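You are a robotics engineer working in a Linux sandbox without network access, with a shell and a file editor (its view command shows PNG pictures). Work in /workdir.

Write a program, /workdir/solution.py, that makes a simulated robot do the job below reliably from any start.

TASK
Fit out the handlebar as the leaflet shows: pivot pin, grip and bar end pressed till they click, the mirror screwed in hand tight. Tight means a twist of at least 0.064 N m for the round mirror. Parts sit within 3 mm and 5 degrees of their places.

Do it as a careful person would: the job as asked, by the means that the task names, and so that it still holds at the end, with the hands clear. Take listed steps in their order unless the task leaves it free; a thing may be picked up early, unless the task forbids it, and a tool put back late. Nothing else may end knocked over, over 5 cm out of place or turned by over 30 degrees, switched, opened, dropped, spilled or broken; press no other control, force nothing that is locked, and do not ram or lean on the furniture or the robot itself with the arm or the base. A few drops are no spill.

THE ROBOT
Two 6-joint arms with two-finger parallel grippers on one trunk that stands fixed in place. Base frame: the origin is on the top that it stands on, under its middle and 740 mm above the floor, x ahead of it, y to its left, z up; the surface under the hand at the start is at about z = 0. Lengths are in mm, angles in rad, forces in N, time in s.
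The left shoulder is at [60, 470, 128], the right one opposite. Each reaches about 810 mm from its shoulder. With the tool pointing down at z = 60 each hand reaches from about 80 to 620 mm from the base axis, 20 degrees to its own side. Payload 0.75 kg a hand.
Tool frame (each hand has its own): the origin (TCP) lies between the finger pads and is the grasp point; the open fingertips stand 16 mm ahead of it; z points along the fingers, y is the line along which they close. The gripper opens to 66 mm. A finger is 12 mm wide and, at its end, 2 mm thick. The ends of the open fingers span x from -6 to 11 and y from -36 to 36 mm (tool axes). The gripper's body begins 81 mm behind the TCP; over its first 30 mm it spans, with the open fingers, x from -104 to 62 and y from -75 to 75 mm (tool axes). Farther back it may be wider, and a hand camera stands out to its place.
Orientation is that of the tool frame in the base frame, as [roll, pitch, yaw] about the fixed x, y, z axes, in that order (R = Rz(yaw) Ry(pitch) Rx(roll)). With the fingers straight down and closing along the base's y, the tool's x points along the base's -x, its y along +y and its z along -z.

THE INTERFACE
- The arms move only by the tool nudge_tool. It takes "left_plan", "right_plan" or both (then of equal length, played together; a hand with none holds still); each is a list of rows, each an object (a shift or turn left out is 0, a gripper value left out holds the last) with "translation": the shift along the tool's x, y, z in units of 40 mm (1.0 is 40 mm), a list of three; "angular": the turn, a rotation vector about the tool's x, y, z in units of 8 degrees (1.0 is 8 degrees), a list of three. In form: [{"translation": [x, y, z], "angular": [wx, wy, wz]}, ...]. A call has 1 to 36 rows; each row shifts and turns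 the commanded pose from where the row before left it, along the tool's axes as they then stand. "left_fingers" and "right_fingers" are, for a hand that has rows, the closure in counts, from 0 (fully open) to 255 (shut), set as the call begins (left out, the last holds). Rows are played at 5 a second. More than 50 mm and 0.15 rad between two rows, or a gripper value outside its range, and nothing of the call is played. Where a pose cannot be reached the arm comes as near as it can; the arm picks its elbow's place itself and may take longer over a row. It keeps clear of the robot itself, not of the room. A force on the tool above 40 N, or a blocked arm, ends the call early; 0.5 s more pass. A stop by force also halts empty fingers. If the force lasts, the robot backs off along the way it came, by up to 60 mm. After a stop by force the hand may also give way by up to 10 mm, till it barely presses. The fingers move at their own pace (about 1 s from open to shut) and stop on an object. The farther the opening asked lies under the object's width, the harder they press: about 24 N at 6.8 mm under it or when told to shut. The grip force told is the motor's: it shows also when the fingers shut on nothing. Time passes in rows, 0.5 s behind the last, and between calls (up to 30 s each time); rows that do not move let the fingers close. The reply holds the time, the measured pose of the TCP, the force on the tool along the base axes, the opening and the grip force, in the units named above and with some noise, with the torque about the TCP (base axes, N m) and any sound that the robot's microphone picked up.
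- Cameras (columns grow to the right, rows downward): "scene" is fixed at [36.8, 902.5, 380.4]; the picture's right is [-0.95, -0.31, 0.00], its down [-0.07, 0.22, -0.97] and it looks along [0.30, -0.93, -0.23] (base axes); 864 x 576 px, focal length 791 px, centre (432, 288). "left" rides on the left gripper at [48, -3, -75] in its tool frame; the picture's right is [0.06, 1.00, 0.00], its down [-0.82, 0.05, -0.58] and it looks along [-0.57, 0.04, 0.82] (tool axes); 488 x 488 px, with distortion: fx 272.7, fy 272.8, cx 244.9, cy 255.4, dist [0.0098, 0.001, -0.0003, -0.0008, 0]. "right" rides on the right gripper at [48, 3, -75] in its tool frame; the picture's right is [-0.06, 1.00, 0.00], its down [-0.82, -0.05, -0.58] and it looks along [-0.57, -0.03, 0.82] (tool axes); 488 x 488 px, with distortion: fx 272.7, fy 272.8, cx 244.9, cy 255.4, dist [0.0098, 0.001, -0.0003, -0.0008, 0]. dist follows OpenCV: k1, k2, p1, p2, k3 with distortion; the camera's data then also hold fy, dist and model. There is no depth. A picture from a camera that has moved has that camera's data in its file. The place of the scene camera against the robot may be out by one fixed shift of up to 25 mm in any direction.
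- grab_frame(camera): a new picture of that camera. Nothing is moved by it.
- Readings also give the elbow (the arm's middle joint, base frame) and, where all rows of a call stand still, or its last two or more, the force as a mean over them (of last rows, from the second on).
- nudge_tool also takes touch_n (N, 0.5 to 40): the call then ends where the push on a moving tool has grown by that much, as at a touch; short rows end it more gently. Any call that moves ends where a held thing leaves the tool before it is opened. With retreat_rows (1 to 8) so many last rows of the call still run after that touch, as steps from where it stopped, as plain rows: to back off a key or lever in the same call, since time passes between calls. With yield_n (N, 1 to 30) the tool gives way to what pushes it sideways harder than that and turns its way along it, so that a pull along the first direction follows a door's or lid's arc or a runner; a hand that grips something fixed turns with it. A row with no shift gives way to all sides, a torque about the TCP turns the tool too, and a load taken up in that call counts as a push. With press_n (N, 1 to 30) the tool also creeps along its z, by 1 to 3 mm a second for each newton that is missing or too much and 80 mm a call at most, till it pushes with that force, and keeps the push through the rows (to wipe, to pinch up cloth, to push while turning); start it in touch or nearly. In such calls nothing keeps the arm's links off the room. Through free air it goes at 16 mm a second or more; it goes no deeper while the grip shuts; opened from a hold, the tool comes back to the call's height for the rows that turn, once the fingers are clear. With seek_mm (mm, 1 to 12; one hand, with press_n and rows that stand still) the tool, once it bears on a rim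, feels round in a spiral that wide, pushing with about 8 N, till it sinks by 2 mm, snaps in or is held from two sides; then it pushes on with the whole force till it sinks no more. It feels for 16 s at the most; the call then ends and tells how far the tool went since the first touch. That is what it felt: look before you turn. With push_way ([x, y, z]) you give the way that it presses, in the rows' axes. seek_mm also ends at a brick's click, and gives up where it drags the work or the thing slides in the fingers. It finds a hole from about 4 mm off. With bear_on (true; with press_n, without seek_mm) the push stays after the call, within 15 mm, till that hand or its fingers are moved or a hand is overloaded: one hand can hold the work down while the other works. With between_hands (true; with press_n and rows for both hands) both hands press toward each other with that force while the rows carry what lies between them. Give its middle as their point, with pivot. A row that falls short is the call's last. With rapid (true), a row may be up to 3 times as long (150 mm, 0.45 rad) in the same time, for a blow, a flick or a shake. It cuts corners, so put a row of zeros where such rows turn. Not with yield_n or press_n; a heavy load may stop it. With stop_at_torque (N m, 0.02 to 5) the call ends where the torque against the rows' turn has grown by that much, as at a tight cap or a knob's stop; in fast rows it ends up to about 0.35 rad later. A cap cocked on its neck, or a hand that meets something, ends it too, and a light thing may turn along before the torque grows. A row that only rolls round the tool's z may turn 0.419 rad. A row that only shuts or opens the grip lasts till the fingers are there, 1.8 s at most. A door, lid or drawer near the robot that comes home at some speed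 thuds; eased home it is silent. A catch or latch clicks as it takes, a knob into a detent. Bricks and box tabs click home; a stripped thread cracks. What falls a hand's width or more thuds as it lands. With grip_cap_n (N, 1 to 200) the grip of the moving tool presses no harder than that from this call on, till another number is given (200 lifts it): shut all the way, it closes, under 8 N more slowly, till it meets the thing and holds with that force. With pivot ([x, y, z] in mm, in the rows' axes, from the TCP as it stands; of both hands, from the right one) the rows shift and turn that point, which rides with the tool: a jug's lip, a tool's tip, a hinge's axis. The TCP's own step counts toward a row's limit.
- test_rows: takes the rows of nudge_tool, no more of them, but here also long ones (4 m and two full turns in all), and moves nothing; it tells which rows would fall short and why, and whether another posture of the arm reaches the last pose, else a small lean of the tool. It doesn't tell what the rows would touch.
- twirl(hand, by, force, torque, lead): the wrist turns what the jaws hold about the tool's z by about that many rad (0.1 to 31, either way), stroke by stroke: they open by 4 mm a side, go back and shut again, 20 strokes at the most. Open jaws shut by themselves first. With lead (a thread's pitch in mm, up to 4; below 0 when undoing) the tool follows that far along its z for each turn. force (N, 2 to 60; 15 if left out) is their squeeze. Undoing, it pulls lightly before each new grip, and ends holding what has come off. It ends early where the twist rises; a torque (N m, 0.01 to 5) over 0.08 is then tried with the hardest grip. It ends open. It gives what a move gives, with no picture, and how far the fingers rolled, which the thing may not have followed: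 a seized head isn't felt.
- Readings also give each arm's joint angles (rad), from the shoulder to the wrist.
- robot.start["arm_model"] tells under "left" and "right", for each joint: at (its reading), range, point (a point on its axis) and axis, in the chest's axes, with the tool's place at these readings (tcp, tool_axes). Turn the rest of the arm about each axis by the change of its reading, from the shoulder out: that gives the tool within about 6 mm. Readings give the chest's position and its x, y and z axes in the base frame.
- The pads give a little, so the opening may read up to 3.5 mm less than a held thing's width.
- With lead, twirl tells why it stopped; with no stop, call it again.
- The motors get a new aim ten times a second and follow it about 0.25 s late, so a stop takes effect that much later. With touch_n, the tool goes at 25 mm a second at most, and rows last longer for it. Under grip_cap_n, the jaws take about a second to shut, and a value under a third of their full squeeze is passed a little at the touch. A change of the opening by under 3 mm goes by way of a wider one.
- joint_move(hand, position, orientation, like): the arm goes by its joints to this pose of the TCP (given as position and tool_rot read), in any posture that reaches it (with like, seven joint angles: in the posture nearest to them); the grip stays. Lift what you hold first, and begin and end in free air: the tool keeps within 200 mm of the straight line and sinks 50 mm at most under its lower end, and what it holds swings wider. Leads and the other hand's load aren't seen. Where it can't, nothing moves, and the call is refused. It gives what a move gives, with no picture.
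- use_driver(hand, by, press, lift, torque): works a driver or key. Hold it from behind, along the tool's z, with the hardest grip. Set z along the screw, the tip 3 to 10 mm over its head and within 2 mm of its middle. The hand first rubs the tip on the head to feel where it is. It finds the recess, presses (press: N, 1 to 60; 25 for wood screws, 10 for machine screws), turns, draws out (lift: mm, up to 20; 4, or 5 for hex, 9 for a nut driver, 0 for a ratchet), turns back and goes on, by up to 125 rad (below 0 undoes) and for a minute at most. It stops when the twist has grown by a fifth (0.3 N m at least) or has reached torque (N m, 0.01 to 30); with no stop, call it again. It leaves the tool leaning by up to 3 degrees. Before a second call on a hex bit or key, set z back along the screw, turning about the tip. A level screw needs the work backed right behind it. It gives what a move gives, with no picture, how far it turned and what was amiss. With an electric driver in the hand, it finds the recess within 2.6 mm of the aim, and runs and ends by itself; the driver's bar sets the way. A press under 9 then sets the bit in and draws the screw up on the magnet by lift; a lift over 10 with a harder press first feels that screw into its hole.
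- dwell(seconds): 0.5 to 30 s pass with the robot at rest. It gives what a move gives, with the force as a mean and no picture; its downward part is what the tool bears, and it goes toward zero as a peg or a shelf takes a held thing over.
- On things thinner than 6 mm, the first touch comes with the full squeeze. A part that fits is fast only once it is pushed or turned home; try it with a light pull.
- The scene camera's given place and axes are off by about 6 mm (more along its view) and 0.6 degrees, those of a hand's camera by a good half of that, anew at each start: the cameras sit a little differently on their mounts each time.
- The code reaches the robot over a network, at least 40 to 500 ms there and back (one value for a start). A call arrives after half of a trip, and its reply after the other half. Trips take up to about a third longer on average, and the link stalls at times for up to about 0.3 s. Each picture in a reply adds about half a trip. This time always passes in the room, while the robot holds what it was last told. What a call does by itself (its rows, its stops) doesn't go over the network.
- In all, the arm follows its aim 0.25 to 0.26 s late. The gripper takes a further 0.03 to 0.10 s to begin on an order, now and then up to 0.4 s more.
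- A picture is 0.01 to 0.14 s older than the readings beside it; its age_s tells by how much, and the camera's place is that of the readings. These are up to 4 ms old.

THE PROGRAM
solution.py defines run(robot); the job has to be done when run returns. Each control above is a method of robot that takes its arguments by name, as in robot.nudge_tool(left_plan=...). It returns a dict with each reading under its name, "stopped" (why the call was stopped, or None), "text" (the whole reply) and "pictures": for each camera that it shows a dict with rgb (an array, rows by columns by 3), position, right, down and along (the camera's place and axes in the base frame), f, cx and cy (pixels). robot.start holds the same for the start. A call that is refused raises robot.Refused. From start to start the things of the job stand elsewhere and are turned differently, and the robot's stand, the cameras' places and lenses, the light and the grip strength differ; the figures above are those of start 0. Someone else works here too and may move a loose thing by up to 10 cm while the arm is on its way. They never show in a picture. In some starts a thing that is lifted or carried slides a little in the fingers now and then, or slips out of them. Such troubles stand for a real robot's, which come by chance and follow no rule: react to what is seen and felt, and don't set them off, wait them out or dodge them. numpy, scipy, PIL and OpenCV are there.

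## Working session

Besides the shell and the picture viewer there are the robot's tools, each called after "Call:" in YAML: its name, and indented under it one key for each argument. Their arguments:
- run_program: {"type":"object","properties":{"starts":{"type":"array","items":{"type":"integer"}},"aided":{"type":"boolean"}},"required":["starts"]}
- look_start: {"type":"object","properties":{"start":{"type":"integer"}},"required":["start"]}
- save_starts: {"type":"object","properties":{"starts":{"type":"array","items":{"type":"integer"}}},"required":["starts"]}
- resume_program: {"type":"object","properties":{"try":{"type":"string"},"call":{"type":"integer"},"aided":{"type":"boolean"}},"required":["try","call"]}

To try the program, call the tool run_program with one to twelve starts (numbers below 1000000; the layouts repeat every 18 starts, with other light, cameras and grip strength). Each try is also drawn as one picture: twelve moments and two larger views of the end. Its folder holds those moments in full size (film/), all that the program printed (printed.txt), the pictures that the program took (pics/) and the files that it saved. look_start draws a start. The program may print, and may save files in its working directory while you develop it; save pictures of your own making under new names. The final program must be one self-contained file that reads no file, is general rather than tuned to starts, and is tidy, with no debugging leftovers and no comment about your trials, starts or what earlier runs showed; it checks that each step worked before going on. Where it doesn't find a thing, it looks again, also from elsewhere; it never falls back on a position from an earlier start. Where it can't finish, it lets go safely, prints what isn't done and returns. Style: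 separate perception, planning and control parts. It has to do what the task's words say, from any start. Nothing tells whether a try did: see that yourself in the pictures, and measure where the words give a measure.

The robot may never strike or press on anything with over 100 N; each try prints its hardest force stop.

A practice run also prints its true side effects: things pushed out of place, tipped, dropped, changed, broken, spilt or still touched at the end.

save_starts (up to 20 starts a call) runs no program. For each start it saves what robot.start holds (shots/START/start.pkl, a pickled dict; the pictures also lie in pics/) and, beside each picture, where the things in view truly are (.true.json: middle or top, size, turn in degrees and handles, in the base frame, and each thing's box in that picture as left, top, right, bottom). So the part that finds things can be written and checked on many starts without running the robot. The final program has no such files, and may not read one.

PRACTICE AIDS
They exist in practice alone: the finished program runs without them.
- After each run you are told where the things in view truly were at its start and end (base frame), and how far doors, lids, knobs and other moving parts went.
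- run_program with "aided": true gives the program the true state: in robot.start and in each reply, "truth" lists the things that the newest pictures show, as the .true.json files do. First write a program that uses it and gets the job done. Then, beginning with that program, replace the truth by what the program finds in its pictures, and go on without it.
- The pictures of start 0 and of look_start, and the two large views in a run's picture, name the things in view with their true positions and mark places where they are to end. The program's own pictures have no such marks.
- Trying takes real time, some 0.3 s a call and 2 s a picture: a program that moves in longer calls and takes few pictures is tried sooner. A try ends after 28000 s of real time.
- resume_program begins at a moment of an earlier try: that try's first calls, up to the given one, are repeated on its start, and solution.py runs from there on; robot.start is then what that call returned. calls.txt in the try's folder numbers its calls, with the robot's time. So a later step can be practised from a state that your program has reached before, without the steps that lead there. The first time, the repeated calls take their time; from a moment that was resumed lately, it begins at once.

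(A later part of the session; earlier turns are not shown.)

Call:
run_program:
  starts: [10,0,3,5,1,7]
  aided: true

```text
start 10: the program ran to its end; ended at 372 s after 199 calls; force stops 0; side effects: none; picture: runs/023_start10/film.png
truly, at the start (base frame, mm): handlebar stub middle [328.0, -48.0, 57.0], turned -90.0 degrees; brake lever middle [141.0, 172.0, 6.0], turned -70.0 degrees; blue thrust ring middle [181.0, -341.0, 30.0], turned -35.0 degrees; throttle tube middle [271.0, -372.0, 31.0], turned -53.0 degrees; pivot pin middle [453.0, 64.0, 17.0], turned 176.0 degrees; hand grip middle [351.0, -343.0, 35.0], turned 118.0 degrees; red bar end middle [215.0, -437.0, 29.0], turned 110.0 degrees; round mirror middle [387.0, 296.0, 95.0], turned -89.0 degrees; lever board middle [301.0, 294.0, 17.0], turned -89.0 degrees; grip board middle [290.0, -365.0, 12.0], turned -70.0 degrees; teal t-shirt middle [213.0, 732.0, 40.0], its own corners (two of the hem, then the upper outer ends) [[278.0, 752.0, 6.0], [266.0, 762.0, 6.0], [298.0, 727.0, 5.0], [249.0, 847.0, 44.0]], the middle of its top edge [165.0, 764.0, 80.0], 12% lying open; washing basket middle [343.0, 734.0, 43.0], turned -90.0 degrees; teal t-shirt middle [465.0, 742.0, 38.0], its own corners (two of the hem, then the upper outer ends) [[337.0, 791.0, 6.0], [407.0, 634.0, 6.0], [484.0, 661.0, 18.0], [428.0, 795.0, 5.0]], the middle of its top edge [508.0, 660.0, 8.0], 13% lying open
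truly, at the end (base frame, mm): handlebar stub middle [268.0, -13.0, 57.0], turned -92.0 degrees; brake lever middle [317.0, -15.0, 83.0], turned -93.0 degrees; blue thrust ring middle [181.0, -341.0, 30.0], turned -35.0 degrees; throttle tube middle [271.0, -372.0, 31.0], turned -53.0 degrees; pivot pin middle [306.0, 58.0, 90.0], turned 10.0 degrees; hand grip middle [351.0, -343.0, 35.0], turned 118.0 degrees; red bar end middle [215.0, -437.0, 29.0], turned 110.0 degrees; round mirror middle [387.0, 296.0, 95.0], turned -89.0 degrees; grip board middle [290.0, -365.0, 12.0], turned -70.0 degrees; lever board middle [301.0, 294.0, 17.0], turned -89.0 degrees; teal t-shirt middle [213.0, 732.0, 40.0], its own corners (two of the hem, then the upper outer ends) [[278.0, 752.0, 6.0], [266.0, 762.0, 6.0], [298.0, 727.0, 5.0], [249.0, 847.0, 44.0]], the middle of its top edge [165.0, 764.0, 80.0], 12% lying open; washing basket middle [343.0, 734.0, 43.0], turned -90.0 degrees
[12] STEP find the stub and the boards True sim 25 s cpu 10 s
[24] STEP find the loose parts True sim 57 s cpu 20 s
[42] STEP turn the stub to the arms True sim 98 s cpu 23 s
[70] wiggle brake lever
[87] wiggle brake lever
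[104] STEP fit the brake lever True sim 213 s cpu 38 s
[104]   TRUE brake lever [ 2.3 49.1 82. ] yaw -1.0 tilt 2 stub [268.0, -13.0, 57.0] -92.0
[140] REPLY nudge_tool ['heard: snap']
fit the pivot pin: the pivot pin is not seen in the hand
fit the pivot pin: the pivot pin is not seen in the hand
fit the pivot pin: the pivot pin is not seen in the hand
fit the pivot pin: the pivot pin is not seen in the hand
fit the pivot pin: the pivot pin is not seen in the hand
fit the pivot pin: the pivot pin is not seen in the hand
[193] STEP fit the pivot pin False sim 354 s cpu 51 s
[193]   TRUE pivot pin [-72.3  35.5  90. ] yaw 102.0 tilt 1 stub [268.0, -13.0, 57.0] -92.0
[199] STEP clear the hands True sim 372 s cpu 51 s
Not done: fit the pivot pin; fit the thrust ring; fit the throttle tube; fit the hand grip; fit the bar end; fit the mirror

start 0: the program ran to its end; ended at 192 s after 89 calls; force stops 0; side effects: none; picture: runs/023_start0/film.png
truly, at the start (base frame, mm): handlebar stub middle [308.0, -34.0, 57.0], turned 89.0 degrees; brake lever middle [171.0, 174.0, 6.0], turned 118.0 degrees; blue thrust ring middle [230.0, -299.0, 30.0], turned -61.0 degrees; throttle tube middle [297.0, -367.0, 31.0], turned -80.0 degrees; pivot pin middle [323.0, 168.0, 17.0], turned 3.0 degrees; hand grip middle [381.0, -376.0, 35.0], turned 91.0 degrees; red bar end middle [217.0, -400.0, 29.0], turned 83.0 degrees; round mirror middle [384.0, 302.0, 95.0], turned -77.0 degrees; grip board middle [317.0, -370.0, 12.0], turned -97.0 degrees; lever board middle [300.0, 283.0, 17.0], turned -77.0 degrees; teal t-shirt middle [465.0, 742.0, 38.0], its own corners (two of the hem, then the upper outer ends) [[337.0, 791.0, 6.0], [407.0, 634.0, 6.0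], [484.0, 661.0, 18.0], [428.0, 795.0, 5.0]], the middle of its top edge [508.0, 660.0, 8.0], 13% lying open; washing basket middle [343.0, 734.0, 43.0], turned -90.0 degrees; teal t-shirt middle [213.0, 732.0, 40.0], its own corners (two of the hem, then the upper outer ends) [[278.0, 752.0, 6.0], [266.0, 762.0, 6.0], [298.0, 727.0, 5.0], [249.0, 847.0, 44.0]], the middle of its top edge [165.0, 764.0, 80.0], 12% lying open
truly, at the end (base frame, mm): handlebar stub middle [254.0, -43.0, 57.0], turned -72.0 degrees; brake lever middle [171.0, 174.0, 6.0], turned 118.0 degrees; blue thrust ring middle [230.0, -299.0, 30.0], turned -61.0 degrees; throttle tube middle [297.0, -367.0, 31.0], turned -80.0 degrees; pivot pin middle [323.0, 168.0, 17.0], turned 3.0 degrees; hand grip middle [381.0, -376.0, 35.0], turned 91.0 degrees; red bar end middle [217.0, -400.0, 29.0], turned 83.0 degrees; round mirror middle [384.0, 302.0, 95.0], turned -77.0 degrees; grip board middle [317.0, -370.0, 12.0], turned -97.0 degrees; lever board middle [300.0, 283.0, 17.0], turned -77.0 degrees
[12] STEP find the stub and the boards True sim 21 s cpu 10 s
[24] STEP find the loose parts True sim 49 s cpu 20 s
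[64] STEP turn the stub to the arms True sim 141 s cpu 28 s
fit the brake lever: no way to take the brake lever
fit the brake lever: no way to take the brake lever
fit the brake lever: no way to take the brake lever
fit the brake lever: no way to take the brake lever
fit the brake lever: no way to take the brake lever
fit the brake lever: no way to take the brake lever
[87] STEP fit the brake lever False sim 180 s cpu 39 s
[87]   TRUE brake lever [-232.   -11.9    6. ] yaw 190.0 tilt 1 stub [254.0, -43.0, 57.0] -72.0
[89] STEP clear the hands True sim 191 s cpu 40 s
Not done: fit the brake lever; fit the pivot pin; fit the thrust ring; fit the throttle tube; fit the hand grip; fit the bar end; fit the mirror

start 3: the program ran to its end; ended at 381 s after 226 calls; force stops 0; side effects: none; picture: runs/023_start3/film.png
truly, at the start (base frame, mm): handlebar stub middle [291.0, -20.0, 57.0], turned -164.0 degrees; brake lever middle [160.0, 159.0, 6.0], turned -169.0 degrees; blue thrust ring middle [229.0, -300.0, 30.0], turned -50.0 degrees; throttle tube middle [309.0, -353.0, 31.0], turned -68.0 degrees; hand grip middle [393.0, -345.0, 35.0], turned 103.0 degrees; red bar end middle [237.0, -402.0, 29.0], turned 95.0 degrees; round mirror middle [415.0, 339.0, 95.0], turned -84.0 degrees; grip board middle [329.0, -352.0, 12.0], turned -85.0 degrees; handlebar leaflet middle [598.0, 33.0, 133.0], turned -90.0 degrees; lever board middle [329.0, 330.0, 17.0], turned -84.0 degrees
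truly, at the end (base frame, mm): handlebar stub middle [241.0, -10.0, 57.0], turned -86.0 degrees; brake lever middle [290.0, -7.0, 82.0], turned -87.0 degrees; blue thrust ring middle [229.0, -300.0, 30.0], turned -50.0 degrees; throttle tube middle [309.0, -353.0, 31.0], turned -68.0 degrees; pivot pin middle [272.0, 65.0, 92.0], turned -52.0 degrees; hand grip middle [393.0, -345.0, 35.0], turned 103.0 degrees; red bar end middle [237.0, -402.0, 29.0], turned 95.0 degrees; round mirror middle [415.0, 339.0, 95.0], turned -84.0 degrees; grip board middle [329.0, -352.0, 12.0], turned -85.0 degrees; lever board middle [329.0, 330.0, 17.0], turned -84.0 degrees
[12] STEP find the stub and the boards True sim 21 s cpu 11 s
[36] STEP find the loose parts True sim 73 s cpu 28 s
[47] REPLY nudge_tool ['stopped in row 36 (right hand): the held thing left the tool; the commanded pose is now the measured one']
turn the stub to the arms: a move ended early (stopped in row 36 (right hand): the held thing left the tool; the commanded pose is now the measured one)
turn the stub to the arms: the stub is not where it was
[79] STEP turn the stub to the arms True sim 147 s cpu 35 s
[123] STEP fit the brake lever True sim 220 s cpu 46 s
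[123]   TRUE brake lever [ 2.5 49.9 82. ] yaw -1.0 tilt 2 stub [241.0, -10.0, 57.0] -86.0
[152] wiggle pivot pin
fit the pivot pin: the pivot pin is not seen in the hand
fit the pivot pin: the pivot pin is not seen in the hand
fit the pivot pin: the pivot pin is not seen in the hand
fit the pivot pin: the pivot pin is not seen in the hand
fit the pivot pin: the pivot pin is not seen in the hand
fit the pivot pin: the pivot pin is not seen in the hand
[220] STEP fit the pivot pin False sim 364 s cpu 60 s
[220]   TRUE pivot pin [-72.6  37.2  91. ] yaw 34.0 tilt 2 stub [241.0, -10.0, 57.0] -86.0
[226] STEP clear the hands True sim 380 s cpu 61 s
Not done: fit the pivot pin; fit the thrust ring; fit the throttle tube; fit the hand grip; fit the bar end; fit the mirror

start 5: the program ran to its end; ended at 142 s after 76 calls; force stops 0; side effects: none; picture: runs/023_start5/film.png
truly, at the start (base frame, mm): handlebar stub middle [378.0, 99.0, 57.0], turned -8.0 degrees; brake lever middle [348.0, 365.0, 24.0], turned 101.0 degrees; blue thrust ring middle [250.0, -280.0, 30.0], turned -33.0 degrees; throttle tube middle [341.0, -308.0, 31.0], turned -52.0 degrees; pivot pin middle [526.0, 302.0, 17.0], turned 145.0 degrees; hand grip middle [420.0, -277.0, 35.0], turned 119.0 degrees; red bar end middle [287.0, -375.0, 29.0], turned 111.0 degrees; round mirror middle [464.0, 312.0, 95.0], turned -90.0 degrees; grip board middle [360.0, -302.0, 12.0], turned -69.0 degrees; lever board middle [378.0, 312.0, 17.0], turned -90.0 degrees; handlebar leaflet middle [675.0, 43.0, 133.0], turned -89.0 degrees
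truly, at the end (base frame, mm): handlebar stub middle [255.0, -10.0, 57.0], turned -82.0 degrees; brake lever middle [261.0, 361.0, 14.0], turned 131.0 degrees; blue thrust ring middle [250.0, -280.0, 30.0], turned -33.0 degrees; throttle tube middle [341.0, -308.0, 31.0], turned -52.0 degrees; pivot pin middle [526.0, 302.0, 17.0], turned 145.0 degrees; hand grip middle [420.0, -277.0, 35.0], turned 119.0 degrees; red bar end middle [287.0, -375.0, 29.0], turned 111.0 degrees; round mirror middle [464.0, 312.0, 95.0], turned -90.0 degrees; grip board middle [360.0, -302.0, 12.0], turned -69.0 degrees; lever board middle [378.0, 312.0, 17.0], turned -90.0 degrees
[12] STEP find the stub and the boards True sim 19 s cpu 9 s
[30] STEP find the loose parts True sim 56 s cpu 23 s
[51] STEP turn the stub to the arms True sim 98 s cpu 27 s
fit the brake lever: no way to take the brake lever
fit the brake lever: no way to take the brake lever
fit the brake lever: no way to take the brake lever
fit the brake lever: no way to take the brake lever
fit the brake lever: no way to take the brake lever
fit the brake lever: no way to take the brake lever
[74] STEP fit the brake lever False sim 133 s cpu 35 s
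[74]   TRUE brake lever [-366.6   57.6   14. ] yaw 213.0 tilt 177 stub [255.0, -10.0, 57.0] -82.0
[76] STEP clear the hands True sim 141 s cpu 36 s
Not done: fit the brake lever; fit the pivot pin; fit the thrust ring; fit the throttle tube; fit the hand grip; fit the bar end; fit the mirror

start 1: the program ran to its end; ended at 559 s after 262 calls; force stops 2, the hardest at 40 N; side effects: none; picture: runs/023_start1/film.png
truly, at the start (base frame, mm): handlebar stub middle [270.0, -20.0, 57.0], turned 126.0 degrees; brake lever middle [154.0, 292.0, 12.0], turned 21.0 degrees; blue thrust ring middle [199.0, -270.0, 30.0], turned -62.0 degrees; throttle tube middle [265.0, -340.0, 31.0], turned -81.0 degrees; pivot pin middle [300.0, 403.0, 26.0], turned 30.0 degrees; hand grip middle [349.0, -351.0, 35.0], turned 90.0 degrees; red bar end middle [185.0, -371.0, 29.0], turned 82.0 degrees; round mirror middle [342.0, 315.0, 95.0], turned -84.0 degrees; grip board middle [285.0, -343.0, 12.0], turned -98.0 degrees; handlebar leaflet middle [556.0, 44.0, 133.0], turned -85.0 degrees; lever board middle [257.0, 305.0, 17.0], turned -84.0 degrees
truly, at the end (base frame, mm): handlebar stub middle [252.0, -6.0, 57.0], turned -88.0 degrees; brake lever middle [302.0, -4.0, 83.0], turned -88.0 degrees; blue thrust ring middle [199.0, -270.0, 30.0], turned -62.0 degrees; throttle tube middle [265.0, -340.0, 31.0], turned -81.0 degrees; pivot pin middle [285.0, 68.0, 90.0], turned -57.0 degrees; hand grip middle [349.0, -351.0, 35.0], turned 90.0 degrees; red bar end middle [185.0, -371.0, 29.0], turned 82.0 degrees; round mirror middle [342.0, 315.0, 95.0], turned -84.0 degrees; grip board middle [285.0, -343.0, 12.0], turned -98.0 degrees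; lever board middle [257.0, 305.0, 17.0], turned -84.0 degrees
[12] STEP find the stub and the boards True sim 25 s cpu 10 s
[33] STEP find the loose parts True sim 80 s cpu 26 s
[43] REPLY nudge_tool ['stopped in row 10 (right hand): the force on the tool passed its limit at 40 N (the readings are from after the stop); the commanded pose is now the measured one']
turn the stub to the arms: a move ended early (stopped in row 10 (right hand): the force on the tool passed its limit at 40 N (the readings are from after the stop); the commanded pose is now the measured one)
[62] REPLY nudge_tool ['stopped in row 9 (right hand): the force on the tool passed its limit at 40 N (the readings are from after the stop); the commanded pose is now the measured one']
turn the stub to the arms: a move ended early (stopped in row 9 (right hand): the force on the tool passed its limit at 40 N (the readings are from after the stop); the commanded pose is now the measured one)
[113] STEP turn the stub to the arms True sim 272 s cpu 41 s
[149] wiggle brake lever
[165] STEP fit the brake lever True sim 384 s cpu 54 s
[165]   TRUE brake lever [-0.3 50.  83. ] yaw 0.0 tilt 2 stub [252.0, -6.0, 57.0] -88.0
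[203] REPLY nudge_tool ['heard: snap']
fit the pivot pin: the pivot pin is not seen in the hand
fit the pivot pin: the pivot pin is not seen in the hand
fit the pivot pin: the pivot pin is not seen in the hand
fit the pivot pin: the pivot pin is not seen in the hand
fit the pivot pin: the pivot pin is not seen in the hand
fit the pivot pin: the pivot pin is not seen in the hand
[256] STEP fit the pivot pin False sim 540 s cpu 65 s
[256]   TRUE pivot pin [-72.8  35.6  90. ] yaw 31.0 tilt 1 stub [252.0, -6.0, 57.0] -88.0
[262] STEP clear the hands True sim 558 s cpu 66 s
Not done: fit the pivot pin; fit the thrust ring; fit the throttle tube; fit the hand grip; fit the bar end; fit the mirror

start 7: the program ran to its end; ended at 340 s after 193 calls; force stops 0; side effects: none; picture: runs/023_start7/film.png
truly, at the start (base frame, mm): handlebar stub middle [341.0, 74.0, 57.0], turned 12.0 degrees; brake lever middle [254.0, 338.0, 15.0], turned -98.0 degrees; blue thrust ring middle [278.0, -246.0, 30.0], turned -48.0 degrees; throttle tube middle [359.0, -296.0, 31.0], turned -66.0 degrees; pivot pin middle [506.0, 211.0, 17.0], turned -77.0 degrees; hand grip middle [444.0, -286.0, 35.0], turned 105.0 degrees; red bar end middle [290.0, -347.0, 29.0], turned 97.0 degrees; round mirror middle [455.0, 308.0, 95.0], turned -98.0 degrees; grip board middle [379.0, -295.0, 12.0], turned -83.0 degrees; lever board middle [370.0, 320.0, 17.0], turned -98.0 degrees; handlebar leaflet middle [655.0, 19.0, 133.0], turned -90.0 degrees
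truly, at the end (base frame, mm): handlebar stub middle [257.0, -4.0, 57.0], turned -78.0 degrees; brake lever middle [306.0, 5.0, 82.0], turned -80.0 degrees; blue thrust ring middle [278.0, -246.0, 30.0], turned -48.0 degrees; throttle tube middle [359.0, -296.0, 31.0], turned -66.0 degrees; pivot pin middle [278.0, 74.0, 91.0], turned -51.0 degrees; hand grip middle [444.0, -286.0, 35.0], turned 105.0 degrees; red bar end middle [290.0, -347.0, 29.0], turned 97.0 degrees; round mirror middle [455.0, 308.0, 95.0], turned -98.0 degrees; lever board middle [370.0, 320.0, 17.0], turned -98.0 degrees; grip board middle [379.0, -295.0, 12.0], turned -83.0 degrees
[12] STEP find the stub and the boards True sim 21 s cpu 10 s
[30] STEP find the loose parts True sim 62 s cpu 23 s
[43] REPLY nudge_tool ['stopped in row 15 (right hand): the held thing left the tool; the commanded pose is now the measured one']
turn the stub to the arms: a move ended early (stopped in row 15 (right hand): the held thing left the tool; the commanded pose is now the measured one)
[49] STEP turn the stub to the arms True sim 115 s cpu 27 s
[78] wiggle brake lever
[95] STEP fit the brake lever True sim 190 s cpu 38 s
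[95]   TRUE brake lever [ 1.4 49.8 82. ] yaw -1.0 tilt 2 stub [257.0, -4.0, 57.0] -78.0
[134] REPLY nudge_tool ['heard: snap']
fit the pivot pin: the pivot pin is not seen in the hand
fit the pivot pin: the pivot pin is not seen in the hand
fit the pivot pin: the pivot pin is not seen in the hand
fit the pivot pin: the pivot pin is not seen in the hand
fit the pivot pin: the pivot pin is not seen in the hand
fit the pivot pin: the pivot pin is not seen in the hand
[187] STEP fit the pivot pin False sim 322 s cpu 49 s
[187]   TRUE pivot pin [-71.9  36.8  91. ] yaw 27.0 tilt 1 stub [257.0, -4.0, 57.0] -78.0
[193] STEP clear the hands True sim 339 s cpu 50 s
Not done: fit the pivot pin; fit the thrust ring; fit the throttle tube; fit the hand grip; fit the bar end; fit the mirror
```

```bash
cd /workdir
for s in 1 3 7; do echo == $s; awk '/> slide_stub/{p=1} /STEP turn/{p=0} p' runs/023_start$s/log.txt | cut -c1-190 | head -34; done
```

```text
== 1
[33 125s] > slide_stub
[34 134s]    call nudge_tool L [293.5, 403.5, 109.5] [0.1, -0.1, 0.5] 66.1 R [322.8, -131.8, 138.2] [1.4, 2.1, 1.5] 66.1 t 91.3
[35 141s]    call nudge_tool L [241.1, 42.5, 134.0] [-0.5, 0.7, -1.8] 66.1 R [322.7, -131.5, 138.6] [0.8, 0.2, -0.7] 66.1 t 97.1
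[36 143s]    call dwell L [241.1, 42.5, 134.2] [-0.7, 0.5, -1.5] 66.1 R [322.7, -131.4, 138.7] [0.3, -0.3, -0.7] 66.1 t 98.7
[38 146s]   see 038_r handlebar stub OK sup 0.87 n 381 like 0.85 S moved [ 3.2 -5.4  2.2] [-0.2 -1.2 -1.4]
[38 146s]   see 038_l handlebar stub OK sup 0.85 n 521 like 0.85  moved [-1.4  0.4 -0.2] [-0.1  0.3  0.1]
[38 146s]   see 038_l grip board NO sup 0.96 n 32 like 0.72  moved [0. 0. 0.] [0. 0. 0.]
[39 150s]    call nudge_tool L [241.1, 42.4, 134.7] [-0.8, 0.0, -0.1] 66.1 R [337.6, -124.7, 95.6] [1.0, 0.6, -0.5] 66.1 t 103.3
[39 150s]   settle right True 0 from [ 0.6  1.  -0.5] [ 0.  -0.1  0. ] to [ 0.6  1.  -0.5] [ 0.  -0.1  0. ] trim [0. 0. 0. 0. 0. 0.]
[40 153s]    call nudge_tool L [244.9, 35.0, 88.3] [0.7, -0.5, 0.8] 66.1 R [337.6, -124.7, 95.8] [0.2, 0.4, -1.0] 66.1 t 105.7
[40 153s]   settle left True 0 from [0.4 0.4 0.9] [ 0.1  0.3 -0.1] to [0.4 0.4 0.9] [ 0.1  0.3 -0.1] trim [0. 0. 0. 0. 0. 0.]
[41 156s]    call nudge_tool L [245.1, 34.9, 88.5] [-0.4, -1.5, 0.2] 66.1 R [337.1, -124.3, 95.8] [1.5, 3.1, 0.2] 46.3 t 108.0
[42 159s]    call nudge_tool L [245.3, 33.8, 88.8] [0.3, -3.1, 0.3] 21.8 R [337.1, -124.3, 95.8] [3.2, 4.6, 0.1] 46.3 t 109.8
[43 166s] REPLY nudge_tool ['stopped in row 10 (right hand): the force on the tool passed its limit at 40 N (the readings are from after the stop); the commanded pose is now the measured one
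[43 166s]    call nudge_tool L [246.5, 33.2, 87.0] [2.8, -7.0, 5.6] 22.0 R [355.4, -107.8, 96.9] [5.4, 6.3, 8.0] 47.2 t 113.1
[44 168s]    call nudge_tool L [246.4, 33.2, 86.9] [3.8, -10.0, -8.7] 21.8 R [355.3, -107.8, 97.0] [7.4, 10.6, -3.8] 47.0 t 114.3
[45 171s]    call nudge_tool L [246.3, 33.2, 86.9] [4.5, -11.2, -8.2] 21.8 R [355.5, -107.6, 100.0] [3.5, 6.6, -0.8] 65.9 t 115.7
[46 173s]    call nudge_tool L [246.6, 33.1, 90.6] [3.7, -7.0, -1.0] 65.9 R [355.4, -107.8, 100.2] [3.9, 5.7, -0.8] 65.9 t 117.5
[47 176s]    call nudge_tool L [246.5, 33.3, 90.9] [2.5, -6.6, -0.7] 65.9 R [341.8, -117.0, 150.4] [-2.4, -2.2, -2.3] 65.9 t 120.0
[48 179s]    call nudge_tool L [239.4, 36.9, 147.8] [0.9, -1.1, 1.2] 65.9 R [342.1, -116.8, 150.8] [0.0, -0.7, -0.4] 65.9 t 122.4
[48 179s] PRINT turn the stub to the arms: a move ended early (stopped in row 10 (right hand): the force on the tool passed its limit at 40 N (the readings are from after the stop); the comm
[48 179s] > recover
[49 182s]    call dwell L [239.3, 36.9, 147.9] [0.4, -1.3, -0.5] 65.9 R [342.2, -117.0, 151.1] [-0.3, 0.5, -1.3] 65.9 t 124.8
[49 182s] > arrange_stub
[49 184s] > slide_stub
[50 186s]    call joint_move L [239.1, 37.0, 147.9] [0.7, -0.6, 0.7] 65.9 R [342.3, -116.9, 151.4] [-0.6, 0.2, -0.8] 65.9 t 127.7
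[51 188s]    call nudge_tool L [239.1, 37.0, 147.9] [0.7, -1.9, -0.3] 65.9 R [341.0, -115.0, 139.0] [-0.3, -0.1, -0.7] 65.9 t 129.3
[52 190s]    call joint_move L [239.1, 37.1, 148.0] [1.2, -1.5, -0.6] 65.9 R [341.0, -114.9, 139.2] [-0.5, -0.5, -1.2] 65.9 t 130.6
[53 192s]    call nudge_tool L [236.5, 42.6, 132.7] [0.1, 1.1, -1.2] 65.9 R [341.0, -114.9, 139.3] [-0.1, 0.2, -1.2] 65.9 t 132.2
[54 193s]    call dwell L [236.4, 42.5, 133.0] [-0.3, 1.9, -2.5] 65.9 R [341.0, -114.8, 139.5] [-0.6, 0.1, -1.4] 65.9 t 133.7
[56 196s]   see 056_r handlebar stub OK sup 0.85 n 420 like 0.87 S moved [-2.7 -0.6  0.1] [-0.  -0.1 -0.5]
[56 197s]   see 056_l handlebar stub OK sup 0.85 n 511 like 0.85  moved [-0.2  0.2 -0. ] [-0.   0.1  0.3]
[57 200s]    call nudge_tool L [236.4, 42.1, 133.5] [-0.5, 1.1, -1.5] 65.9 R [356.1, -110.8, 96.2] [-0.6, -0.5, -1.4] 65.9 t 138.2
[57 200s]   settle right True 0 from [-0.  -0.  -0.8] [-0.1  0.1 -0.1] to [-0.  -0.  -0.8] [-0.1  0.1 -0.1] trim [0. 0. 0. 0. 0. 0.]
== 3
[36 132s] > slide_stub
[37 138s]    call nudge_tool L [410.9, 39.0, 133.2] [-5.0, 4.8, -3.7] 66.1 R [267.0, -186.5, 259.9] [-0.4, -0.3, 0.3] 66.1 t 79.4
[38 142s]    call nudge_tool L [411.4, 38.8, 134.3] [-0.3, 0.7, -0.3] 66.1 R [243.8, -55.5, 130.7] [0.6, 1.7, -0.6] 66.1 t 82.8
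[39 143s]    call dwell L [411.4, 38.8, 134.4] [-0.9, -0.4, -1.1] 66.1 R [243.8, -55.4, 130.8] [1.2, 0.3, -0.3] 66.1 t 83.9
[41 147s]   see 041_l handlebar stub OK sup 0.83 n 570 like 0.80  moved [ 2.7 -0.3  0.4] [ 0.  -0.3 -0.5]
[41 147s]   see 041_r handlebar stub OK sup 0.86 n 509 like 0.76 S moved [ 0.5  1.5 -2. ] [ 0.9 -0.4  0.7]
[42 150s]    call nudge_tool L [405.3, 22.1, 88.9] [-3.1, 1.9, -1.7] 66.1 R [243.8, -55.3, 131.0] [0.3, 0.6, -0.4] 66.1 t 87.1
[43 152s]    call nudge_tool L [405.8, 22.1, 89.9] [-4.1, 5.1, -1.9] 66.1 R [243.8, -55.3, 131.0] [-0.1, 0.6, -0.6] 66.1 t 88.3
[43 152s]   settle left True 1 from [ 0.1 -1.5  1.5] [ 0.5 -0.1 -0.1] to [ 0.4 -1.1  0.6] [ 0.4 -0.1  0. ] trim [ 0.   0.  -0.9  0.   0.   0. ]
[44 154s]    call nudge_tool L [406.2, 21.7, 90.6] [-4.1, 4.1, -2.3] 66.1 R [245.7, -40.0, 86.3] [-1.6, -3.5, -1.2] 66.1 t 90.4
[44 154s]   settle right True 0 from [ 1.2 -0.2  0.9] [0.1 0.3 0.1] to [ 1.2 -0.2  0.9] [0.1 0.3 0.1] trim [0. 0. 0. 0. 0. 0.]
[45 157s]    call nudge_tool L [406.3, 20.5, 91.5] [-1.0, -2.0, -0.3] 46.7 R [246.0, -39.8, 86.9] [-1.9, -2.3, -2.1] 66.1 t 92.1
[46 159s]    call nudge_tool L [406.3, 20.5, 91.5] [-0.5, -1.8, -0.4] 46.7 R [246.1, -39.5, 87.2] [-1.5, -1.1, 0.2] 22.0 t 93.5
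[47 175s] REPLY nudge_tool ['stopped in row 36 (right hand): the held thing left the tool; the commanded pose is now the measured one']
[47 175s]    call nudge_tool L [295.0, 101.5, 101.6] [-7.2, 5.7, 4.8] 49.4 R [261.0, -80.5, 88.0] [1.2, 1.1, 0.5] 0.0 t 101.7
[48 177s]    call nudge_tool L [294.9, 101.4, 101.5] [-8.9, 8.1, -4.3] 49.0 R [261.5, -79.6, 90.2] [2.0, 4.5, -2.1] 0.0 t 102.5
[49 179s]    call nudge_tool L [301.2, 100.9, 104.1] [-0.6, 1.0, -2.5] 66.1 R [261.6, -79.6, 90.5] [3.2, 4.6, -1.6] 0.0 t 103.5
[50 181s]    call nudge_tool L [301.4, 100.7, 104.7] [-0.5, -0.7, -2.2] 66.1 R [273.0, -84.0, 94.9] [9.3, 0.5, 0.0] 65.0 t 105.1
[51 184s]    call nudge_tool L [294.9, 109.9, 153.6] [0.1, 0.7, -2.1] 66.1 R [272.6, -83.6, 95.0] [8.8, 0.1, 0.5] 65.0 t 107.1
[52 188s]    call nudge_tool L [295.0, 109.9, 153.9] [-0.3, -0.8, -0.9] 66.1 R [285.9, -93.3, 148.7] [0.6, 1.8, 0.0] 65.7 t 109.3
[52 188s] PRINT turn the stub to the arms: a move ended early (stopped in row 36 (right hand): the held thing left the tool; the commanded pose is now the measured one)
[52 188s] > recover
[53 190s]    call dwell L [295.0, 109.8, 154.1] [0.3, -0.4, -0.8] 66.1 R [286.1, -93.5, 148.7] [1.4, 0.1, 0.1] 65.7 t 111.4
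[53 190s] > arrange_stub
[53 190s] > slide_stub
[54 192s]    call joint_move L [295.1, 109.7, 154.3] [0.7, 0.4, -0.7] 66.1 R [286.0, -93.4, 148.7] [1.0, 0.6, -0.6] 65.7 t 112.8
[55 195s]    call nudge_tool L [298.1, 110.3, 138.2] [0.7, 0.0, -0.1] 66.1 R [286.0, -93.4, 148.8] [1.1, 1.2, 0.1] 65.7 t 114.6
[56 196s]    call joint_move L [298.1, 110.2, 138.3] [0.2, 0.2, -0.7] 66.1 R [286.0, -93.4, 148.8] [1.4, 0.6, 0.1] 65.7 t 115.7
[57 198s]    call nudge_tool L [298.1, 110.2, 138.5] [0.0, -0.7, -0.1] 66.1 R [254.1, -112.1, 134.5] [0.9, 1.7, 0.1] 65.7 t 117.5
[58 200s]    call dwell L [298.2, 110.1, 138.6] [0.7, -0.4, 0.1] 66.1 R [254.1, -112.1, 134.5] [1.2, 2.3, 0.0] 65.7 t 118.7
[60 202s]   see 060_l handlebar stub OK sup 0.77 n 655 like 0.80 S moved [-14.  -16.8   0.5] [ 0.   0.2 -8.8]
[60 203s]   see 060_r handlebar stub OK sup 0.88 n 529 like 0.80  moved [ 1.4 -2.3 -0.3] [-0.1 -0.3  0.4]
[60 203s] PRINT turn the stub to the arms: the stub is not where it was
[60 203s] > recover
== 7
[30 110s] > slide_stub
[31 117s]    call nudge_tool L [218.0, 46.0, 139.3] [2.0, -4.4, 0.9] 66.0 R [257.0, -184.9, 264.7] [-0.7, -0.1, 0.3] 66.0 t 69.1
[32 127s]    call nudge_tool L [217.6, 46.6, 139.4] [0.5, -3.3, 0.0] 66.0 R [375.3, 3.6, 208.9] [-5.7, -6.9, -2.3] 66.0 t 77.5
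[33 130s]    call nudge_tool L [217.5, 46.7, 139.4] [1.6, -2.5, 0.8] 66.0 R [392.1, 52.8, 136.8] [4.5, 5.2, -0.1] 66.0 t 80.2
[34 131s]    call dwell L [217.4, 46.7, 139.5] [0.8, -2.4, -0.9] 66.0 R [392.0, 52.7, 136.8] [4.4, 4.3, 1.3] 66.0 t 81.4
[36 136s]   see 036_l handlebar stub OK sup 0.74 n 627 like 0.79  moved [ 0.4  0.2 -0.1] [-0.  -0.3  0.2]
[36 136s]   see 036_r handlebar stub OK sup 0.84 n 523 like 0.69 S moved [ 6.  -4.5 -2.4] [ 1.   0.2 -0.7]
[37 139s]    call nudge_tool L [224.8, 47.4, 92.2] [1.8, -5.3, 1.2] 66.0 R [391.9, 52.7, 136.8] [3.2, 3.4, 0.7] 66.0 t 85.3
[38 141s]    call nudge_tool L [224.9, 48.7, 93.6] [-0.7, 0.1, -1.5] 66.0 R [391.9, 52.7, 136.9] [2.2, 2.6, 0.7] 66.0 t 86.6
[38 141s]   settle left True 1 from [ 1.4 -1.3  2.3] [-0.2  0.1  0.1] to [ 0.8 -0.   1. ] [-0.7  0.   0.1] trim [ 0.  -1.   0.   0.8 -1.  -0.7]
[39 144s]    call nudge_tool L [225.0, 48.4, 94.0] [0.3, 0.2, -0.8] 66.0 R [397.8, 73.4, 101.7] [2.9, 3.4, 0.4] 66.0 t 88.9
[39 144s]   settle right True 0 from [-0.3 -1.2 -1.3] [ 0.1 -0.2  0. ] to [-0.3 -1.2 -1.3] [ 0.1 -0.2  0. ] trim [0. 0. 0. 0. 0. 0.]
[40 146s]    call nudge_tool L [225.3, 48.6, 94.1] [0.1, 1.2, -0.1] 39.8 R [399.0, 73.6, 100.5] [4.5, 5.0, 0.6] 66.0 t 90.8
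[41 149s]    call nudge_tool L [225.3, 48.6, 94.1] [0.1, -0.4, 0.4] 39.8 R [399.0, 73.3, 100.2] [2.2, 4.4, -0.5] 21.9 t 92.4
[42 166s]    call nudge_tool L [205.1, 111.7, 96.5] [-12.7, -12.9, -1.4] 41.2 R [312.5, -38.2, 91.3] [16.2, 17.6, -1.7] 21.6 t 100.7
[43 174s] REPLY nudge_tool ['stopped in row 15 (right hand): the held thing left the tool; the commanded pose is now the measured one']
[43 174s]    call nudge_tool L [234.1, 115.0, 99.5] [-0.1, -0.3, 0.4] 41.2 R [249.0, -72.2, 99.1] [-0.7, -0.5, 0.4] 0.0 t 104.8
[44 176s]    call nudge_tool L [234.1, 115.0, 99.5] [-2.0, 2.2, -12.1] 41.2 R [249.3, -71.0, 100.0] [0.4, -1.1, -2.9] 0.0 t 105.8
[45 178s]    call nudge_tool L [234.3, 113.8, 99.7] [-0.2, -0.7, -3.7] 66.0 R [249.3, -70.7, 100.6] [0.8, 0.5, -3.3] 0.0 t 107.2
[46 180s]    call nudge_tool L [234.5, 113.5, 100.5] [0.6, -2.2, -3.7] 66.0 R [250.2, -70.2, 101.8] [0.1, 3.2, -1.8] 66.0 t 108.9
[47 183s]    call nudge_tool L [234.9, 122.4, 151.6] [-0.4, 1.4, -0.6] 66.0 R [250.4, -70.2, 102.4] [1.4, 2.6, -1.9] 66.0 t 111.2
[48 186s]    call nudge_tool L [235.0, 122.1, 151.9] [0.3, 0.1, -0.6] 66.0 R [224.6, -69.1, 148.4] [-0.9, -3.6, -1.6] 66.0 t 113.3
[48 186s] PRINT turn the stub to the arms: a move ended early (stopped in row 15 (right hand): the held thing left the tool; the commanded pose is now the measured one)
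[48 186s] > recover
[49 189s]    call dwell L [235.0, 122.0, 152.1] [0.2, 0.3, 0.2] 66.0 R [224.8, -69.0, 148.7] [-0.4, -1.9, -1.4] 66.0 t 115.6
[49 189s] > arrange_stub
```

```bash
cd /workdir; grep -v "call \|stub OK" runs/023_start5/log.txt | cut -c1-170 | head -50; ls runs/023_start5/film
```

```text
[0 1s] > survey
[7 14s]   sightings 007_l grip board ['0.24 [372. 304.] r0', '0.24 [372. 304.] r0']
[7 15s]   sightings 007_r grip board ['0.79 [ 356. -295.] r0', '0.23 [ 356. -295.] r0']
[7 16s]   sightings 007_l lever board ['0.76 [372. 304.] r0', '0.30 [372. 304.] r0']
[7 17s]   sightings 007_r lever board ['0.20 [685. -46.] r0']
[7 19s]   sightings 007_l handlebar stub ['0.35 [379. 104.] r0', '0.18 [383. 101.] r0', '0.16 [433.  98.] r0']
[7 20s]   sightings 007_r handlebar stub ['0.21 [484. 155.] r0', '0.10 [487. 155.] r0', '0.10 [653.  16.] r0']
[7 21s]   sightings 007_l leaflet ['0.80 [584.  48.] r0', '0.47 [588. -16.] r0', '0.42 [592. -80.] r0']
[7 22s]   sightings 007_r leaflet ['0.65 [592.  32.] r0', '0.37 [596.  96.] r0', '0.32 [592. -32.] r0']
[12 36s]   see 012_r grip board OK sup 0.99 n 129 like 1.00 S moved [-0.9 -7.4 -1.7] [-0.4  0.3 -0.2]
[12 37s]   see 012_l grip board OK sup 0.92 n 97 like 0.62 S moved [-4.4 18.2 -1.3] [-0.2  0.1  2.9]
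[12 37s]   sightings 012_l handlebar stub ['0.65 [375. 101.] r0', '0.25 [375.  97.] r0']
[12 38s]   sightings 012_r handlebar stub ['0.68 [375.  93.] r0', '0.22 [375.  93.] r0']
[12 38s] STEP find the stub and the boards True sim 19 s cpu 9 s
[12 38s] checkpoint 1
[12 38s] > find brake lever
[12 38s] > overview left
[15 47s]   see 015_l grip board NO sup 0.94 n 33 like 0.83  moved [0. 0. 0.] [0. 0. 0.]
[15 51s]   sightings 015_l brake lever ['0.60 [348. 367.] r0', '0.23 [401. 214.] r0', '0.20 [431. 214.] r0']
[15 51s] > confirm brake lever
[18 62s]   sightings 018_l brake lever ['0.52 [260. 363.] r1', '0.34 [427. 223.] r1', '0.20 [296. 336.] r0']
[18 62s]   see 018_l brake lever OK sup 0.83 n 140 like 0.91  moved [-1.4  2.  -1.8] [-0.2  1.3  0.2]
[18 62s] > find pivot pin
[18 62s] > overview left
[21 71s]   see 021_l grip board NO sup 0.94 n 33 like 0.83  moved [0. 0. 0.] [0. 0. 0.]
[21 72s]   sightings 021_l pivot pin ['0.14 [366. 367.] r0', '0.12 [369. 367.] r2', '0.04 [393. 280.] r2']
[21 72s] > overview left
[24 80s]   sightings 024_l pivot pin ['0.15 [386. 282.] r0', '0.03 [392. 278.] r2', '0.00 [382. 278.] r1']
[24 80s] > overview left
[27 89s]   sightings 027_l pivot pin ['0.95 [526. 300.] r0', '0.67 [531. 299.] r2']
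[27 89s] > confirm pivot pin
[30 100s]   see 030_l handlebar stub NO sup 0.98 n 24 like 0.42  moved [0. 0. 0.] [0. 0. 0.]
[30 100s]   sightings 030_l pivot pin ['0.93 [526. 300.] r0', '0.69 [528. 298.] r2']
[30 100s]   see 030_l pivot pin OK sup 0.94 n 19 like 0.98  moved [-0.1 -0.4 -4. ] [-0.1  0.   0. ]
[30 100s] STEP find the loose parts True sim 56 s cpu 23 s
[30 100s] checkpoint 2
[30 100s] > arrange_stub
[30 101s] > slide_stub
[36 123s]   settle left True 0 from [-0.1 -0.1 -0.9] [ 0.1  0.2 -0. ] to [-0.1 -0.1 -0.9] [ 0.1  0.2 -0. ] trim [0. 0. 0. 0. 0. 0.]
[39 129s]   settle right False 2 from [-1.5  2.4  2.7] [-0.5 -0.2 -0.1] to [-0.3 -0.1  0.1] [-0.5 -0.   0.2] trim [ 0.   0.  -0.7 -1.   0.4  0.5]
[51 168s] STEP turn the stub to the arms True sim 98 s cpu 27 s
[51 168s] checkpoint 3
[51 168s] > locate left brake lever
[54 179s]   see 054_l brake lever OK sup 0.73 n 182 like 0.84  moved [-1.9 -1.1  3.5] [-0.5 -1.2 -1.3]
[54 179s] > take left brake lever
[54 179s] > hover left brake lever
[54 179s] PRINT fit the brake lever: no way to take the brake lever
[54 179s] > recover
[55 182s] > locate left brake lever
[58 188s]   see 058_l brake lever OK sup 0.76 n 181 like 0.85  moved [-0.4 -0.1  0.6] [-0.1  0.3  0.1]
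00_0s.png
01_16s.png
02_32s.png
03_43s.png
04_56s.png
05_69s.png
06_75s.png
07_94s.png
08_104s.png
09_117s.png
10_133s.png
11_142s.png
```

```bash
cd /workdir; ls; wc -l src/*; cat build.sh
```

```text
build.sh
dev
pics
runs
shots
solution.py
src
start0
   199 src/a_geometry.py
   168 src/b_shapes.py
    80 src/b_tarm.py
   327 src/c_vision.py
   227 src/d_world.py
   201 src/e_detect.py
   380 src/f_plan.py
   192 src/g_control.py
   341 src/h_skills.py
   289 src/i_fitting.py
  2404 total
#!/bin/bash
# ./build.sh            -> final solution.py from src/
# ./build.sh dev/x.py   -> src + dev hooks + that experiment
cd /workdir
cat src/*.py > solution.py
if [ -n "$1" ]; then cat dev/hooks.py "$@" >> solution.py; fi
python -c "import ast;ast.parse(open('solution.py').read())" && wc -l solution.py
```

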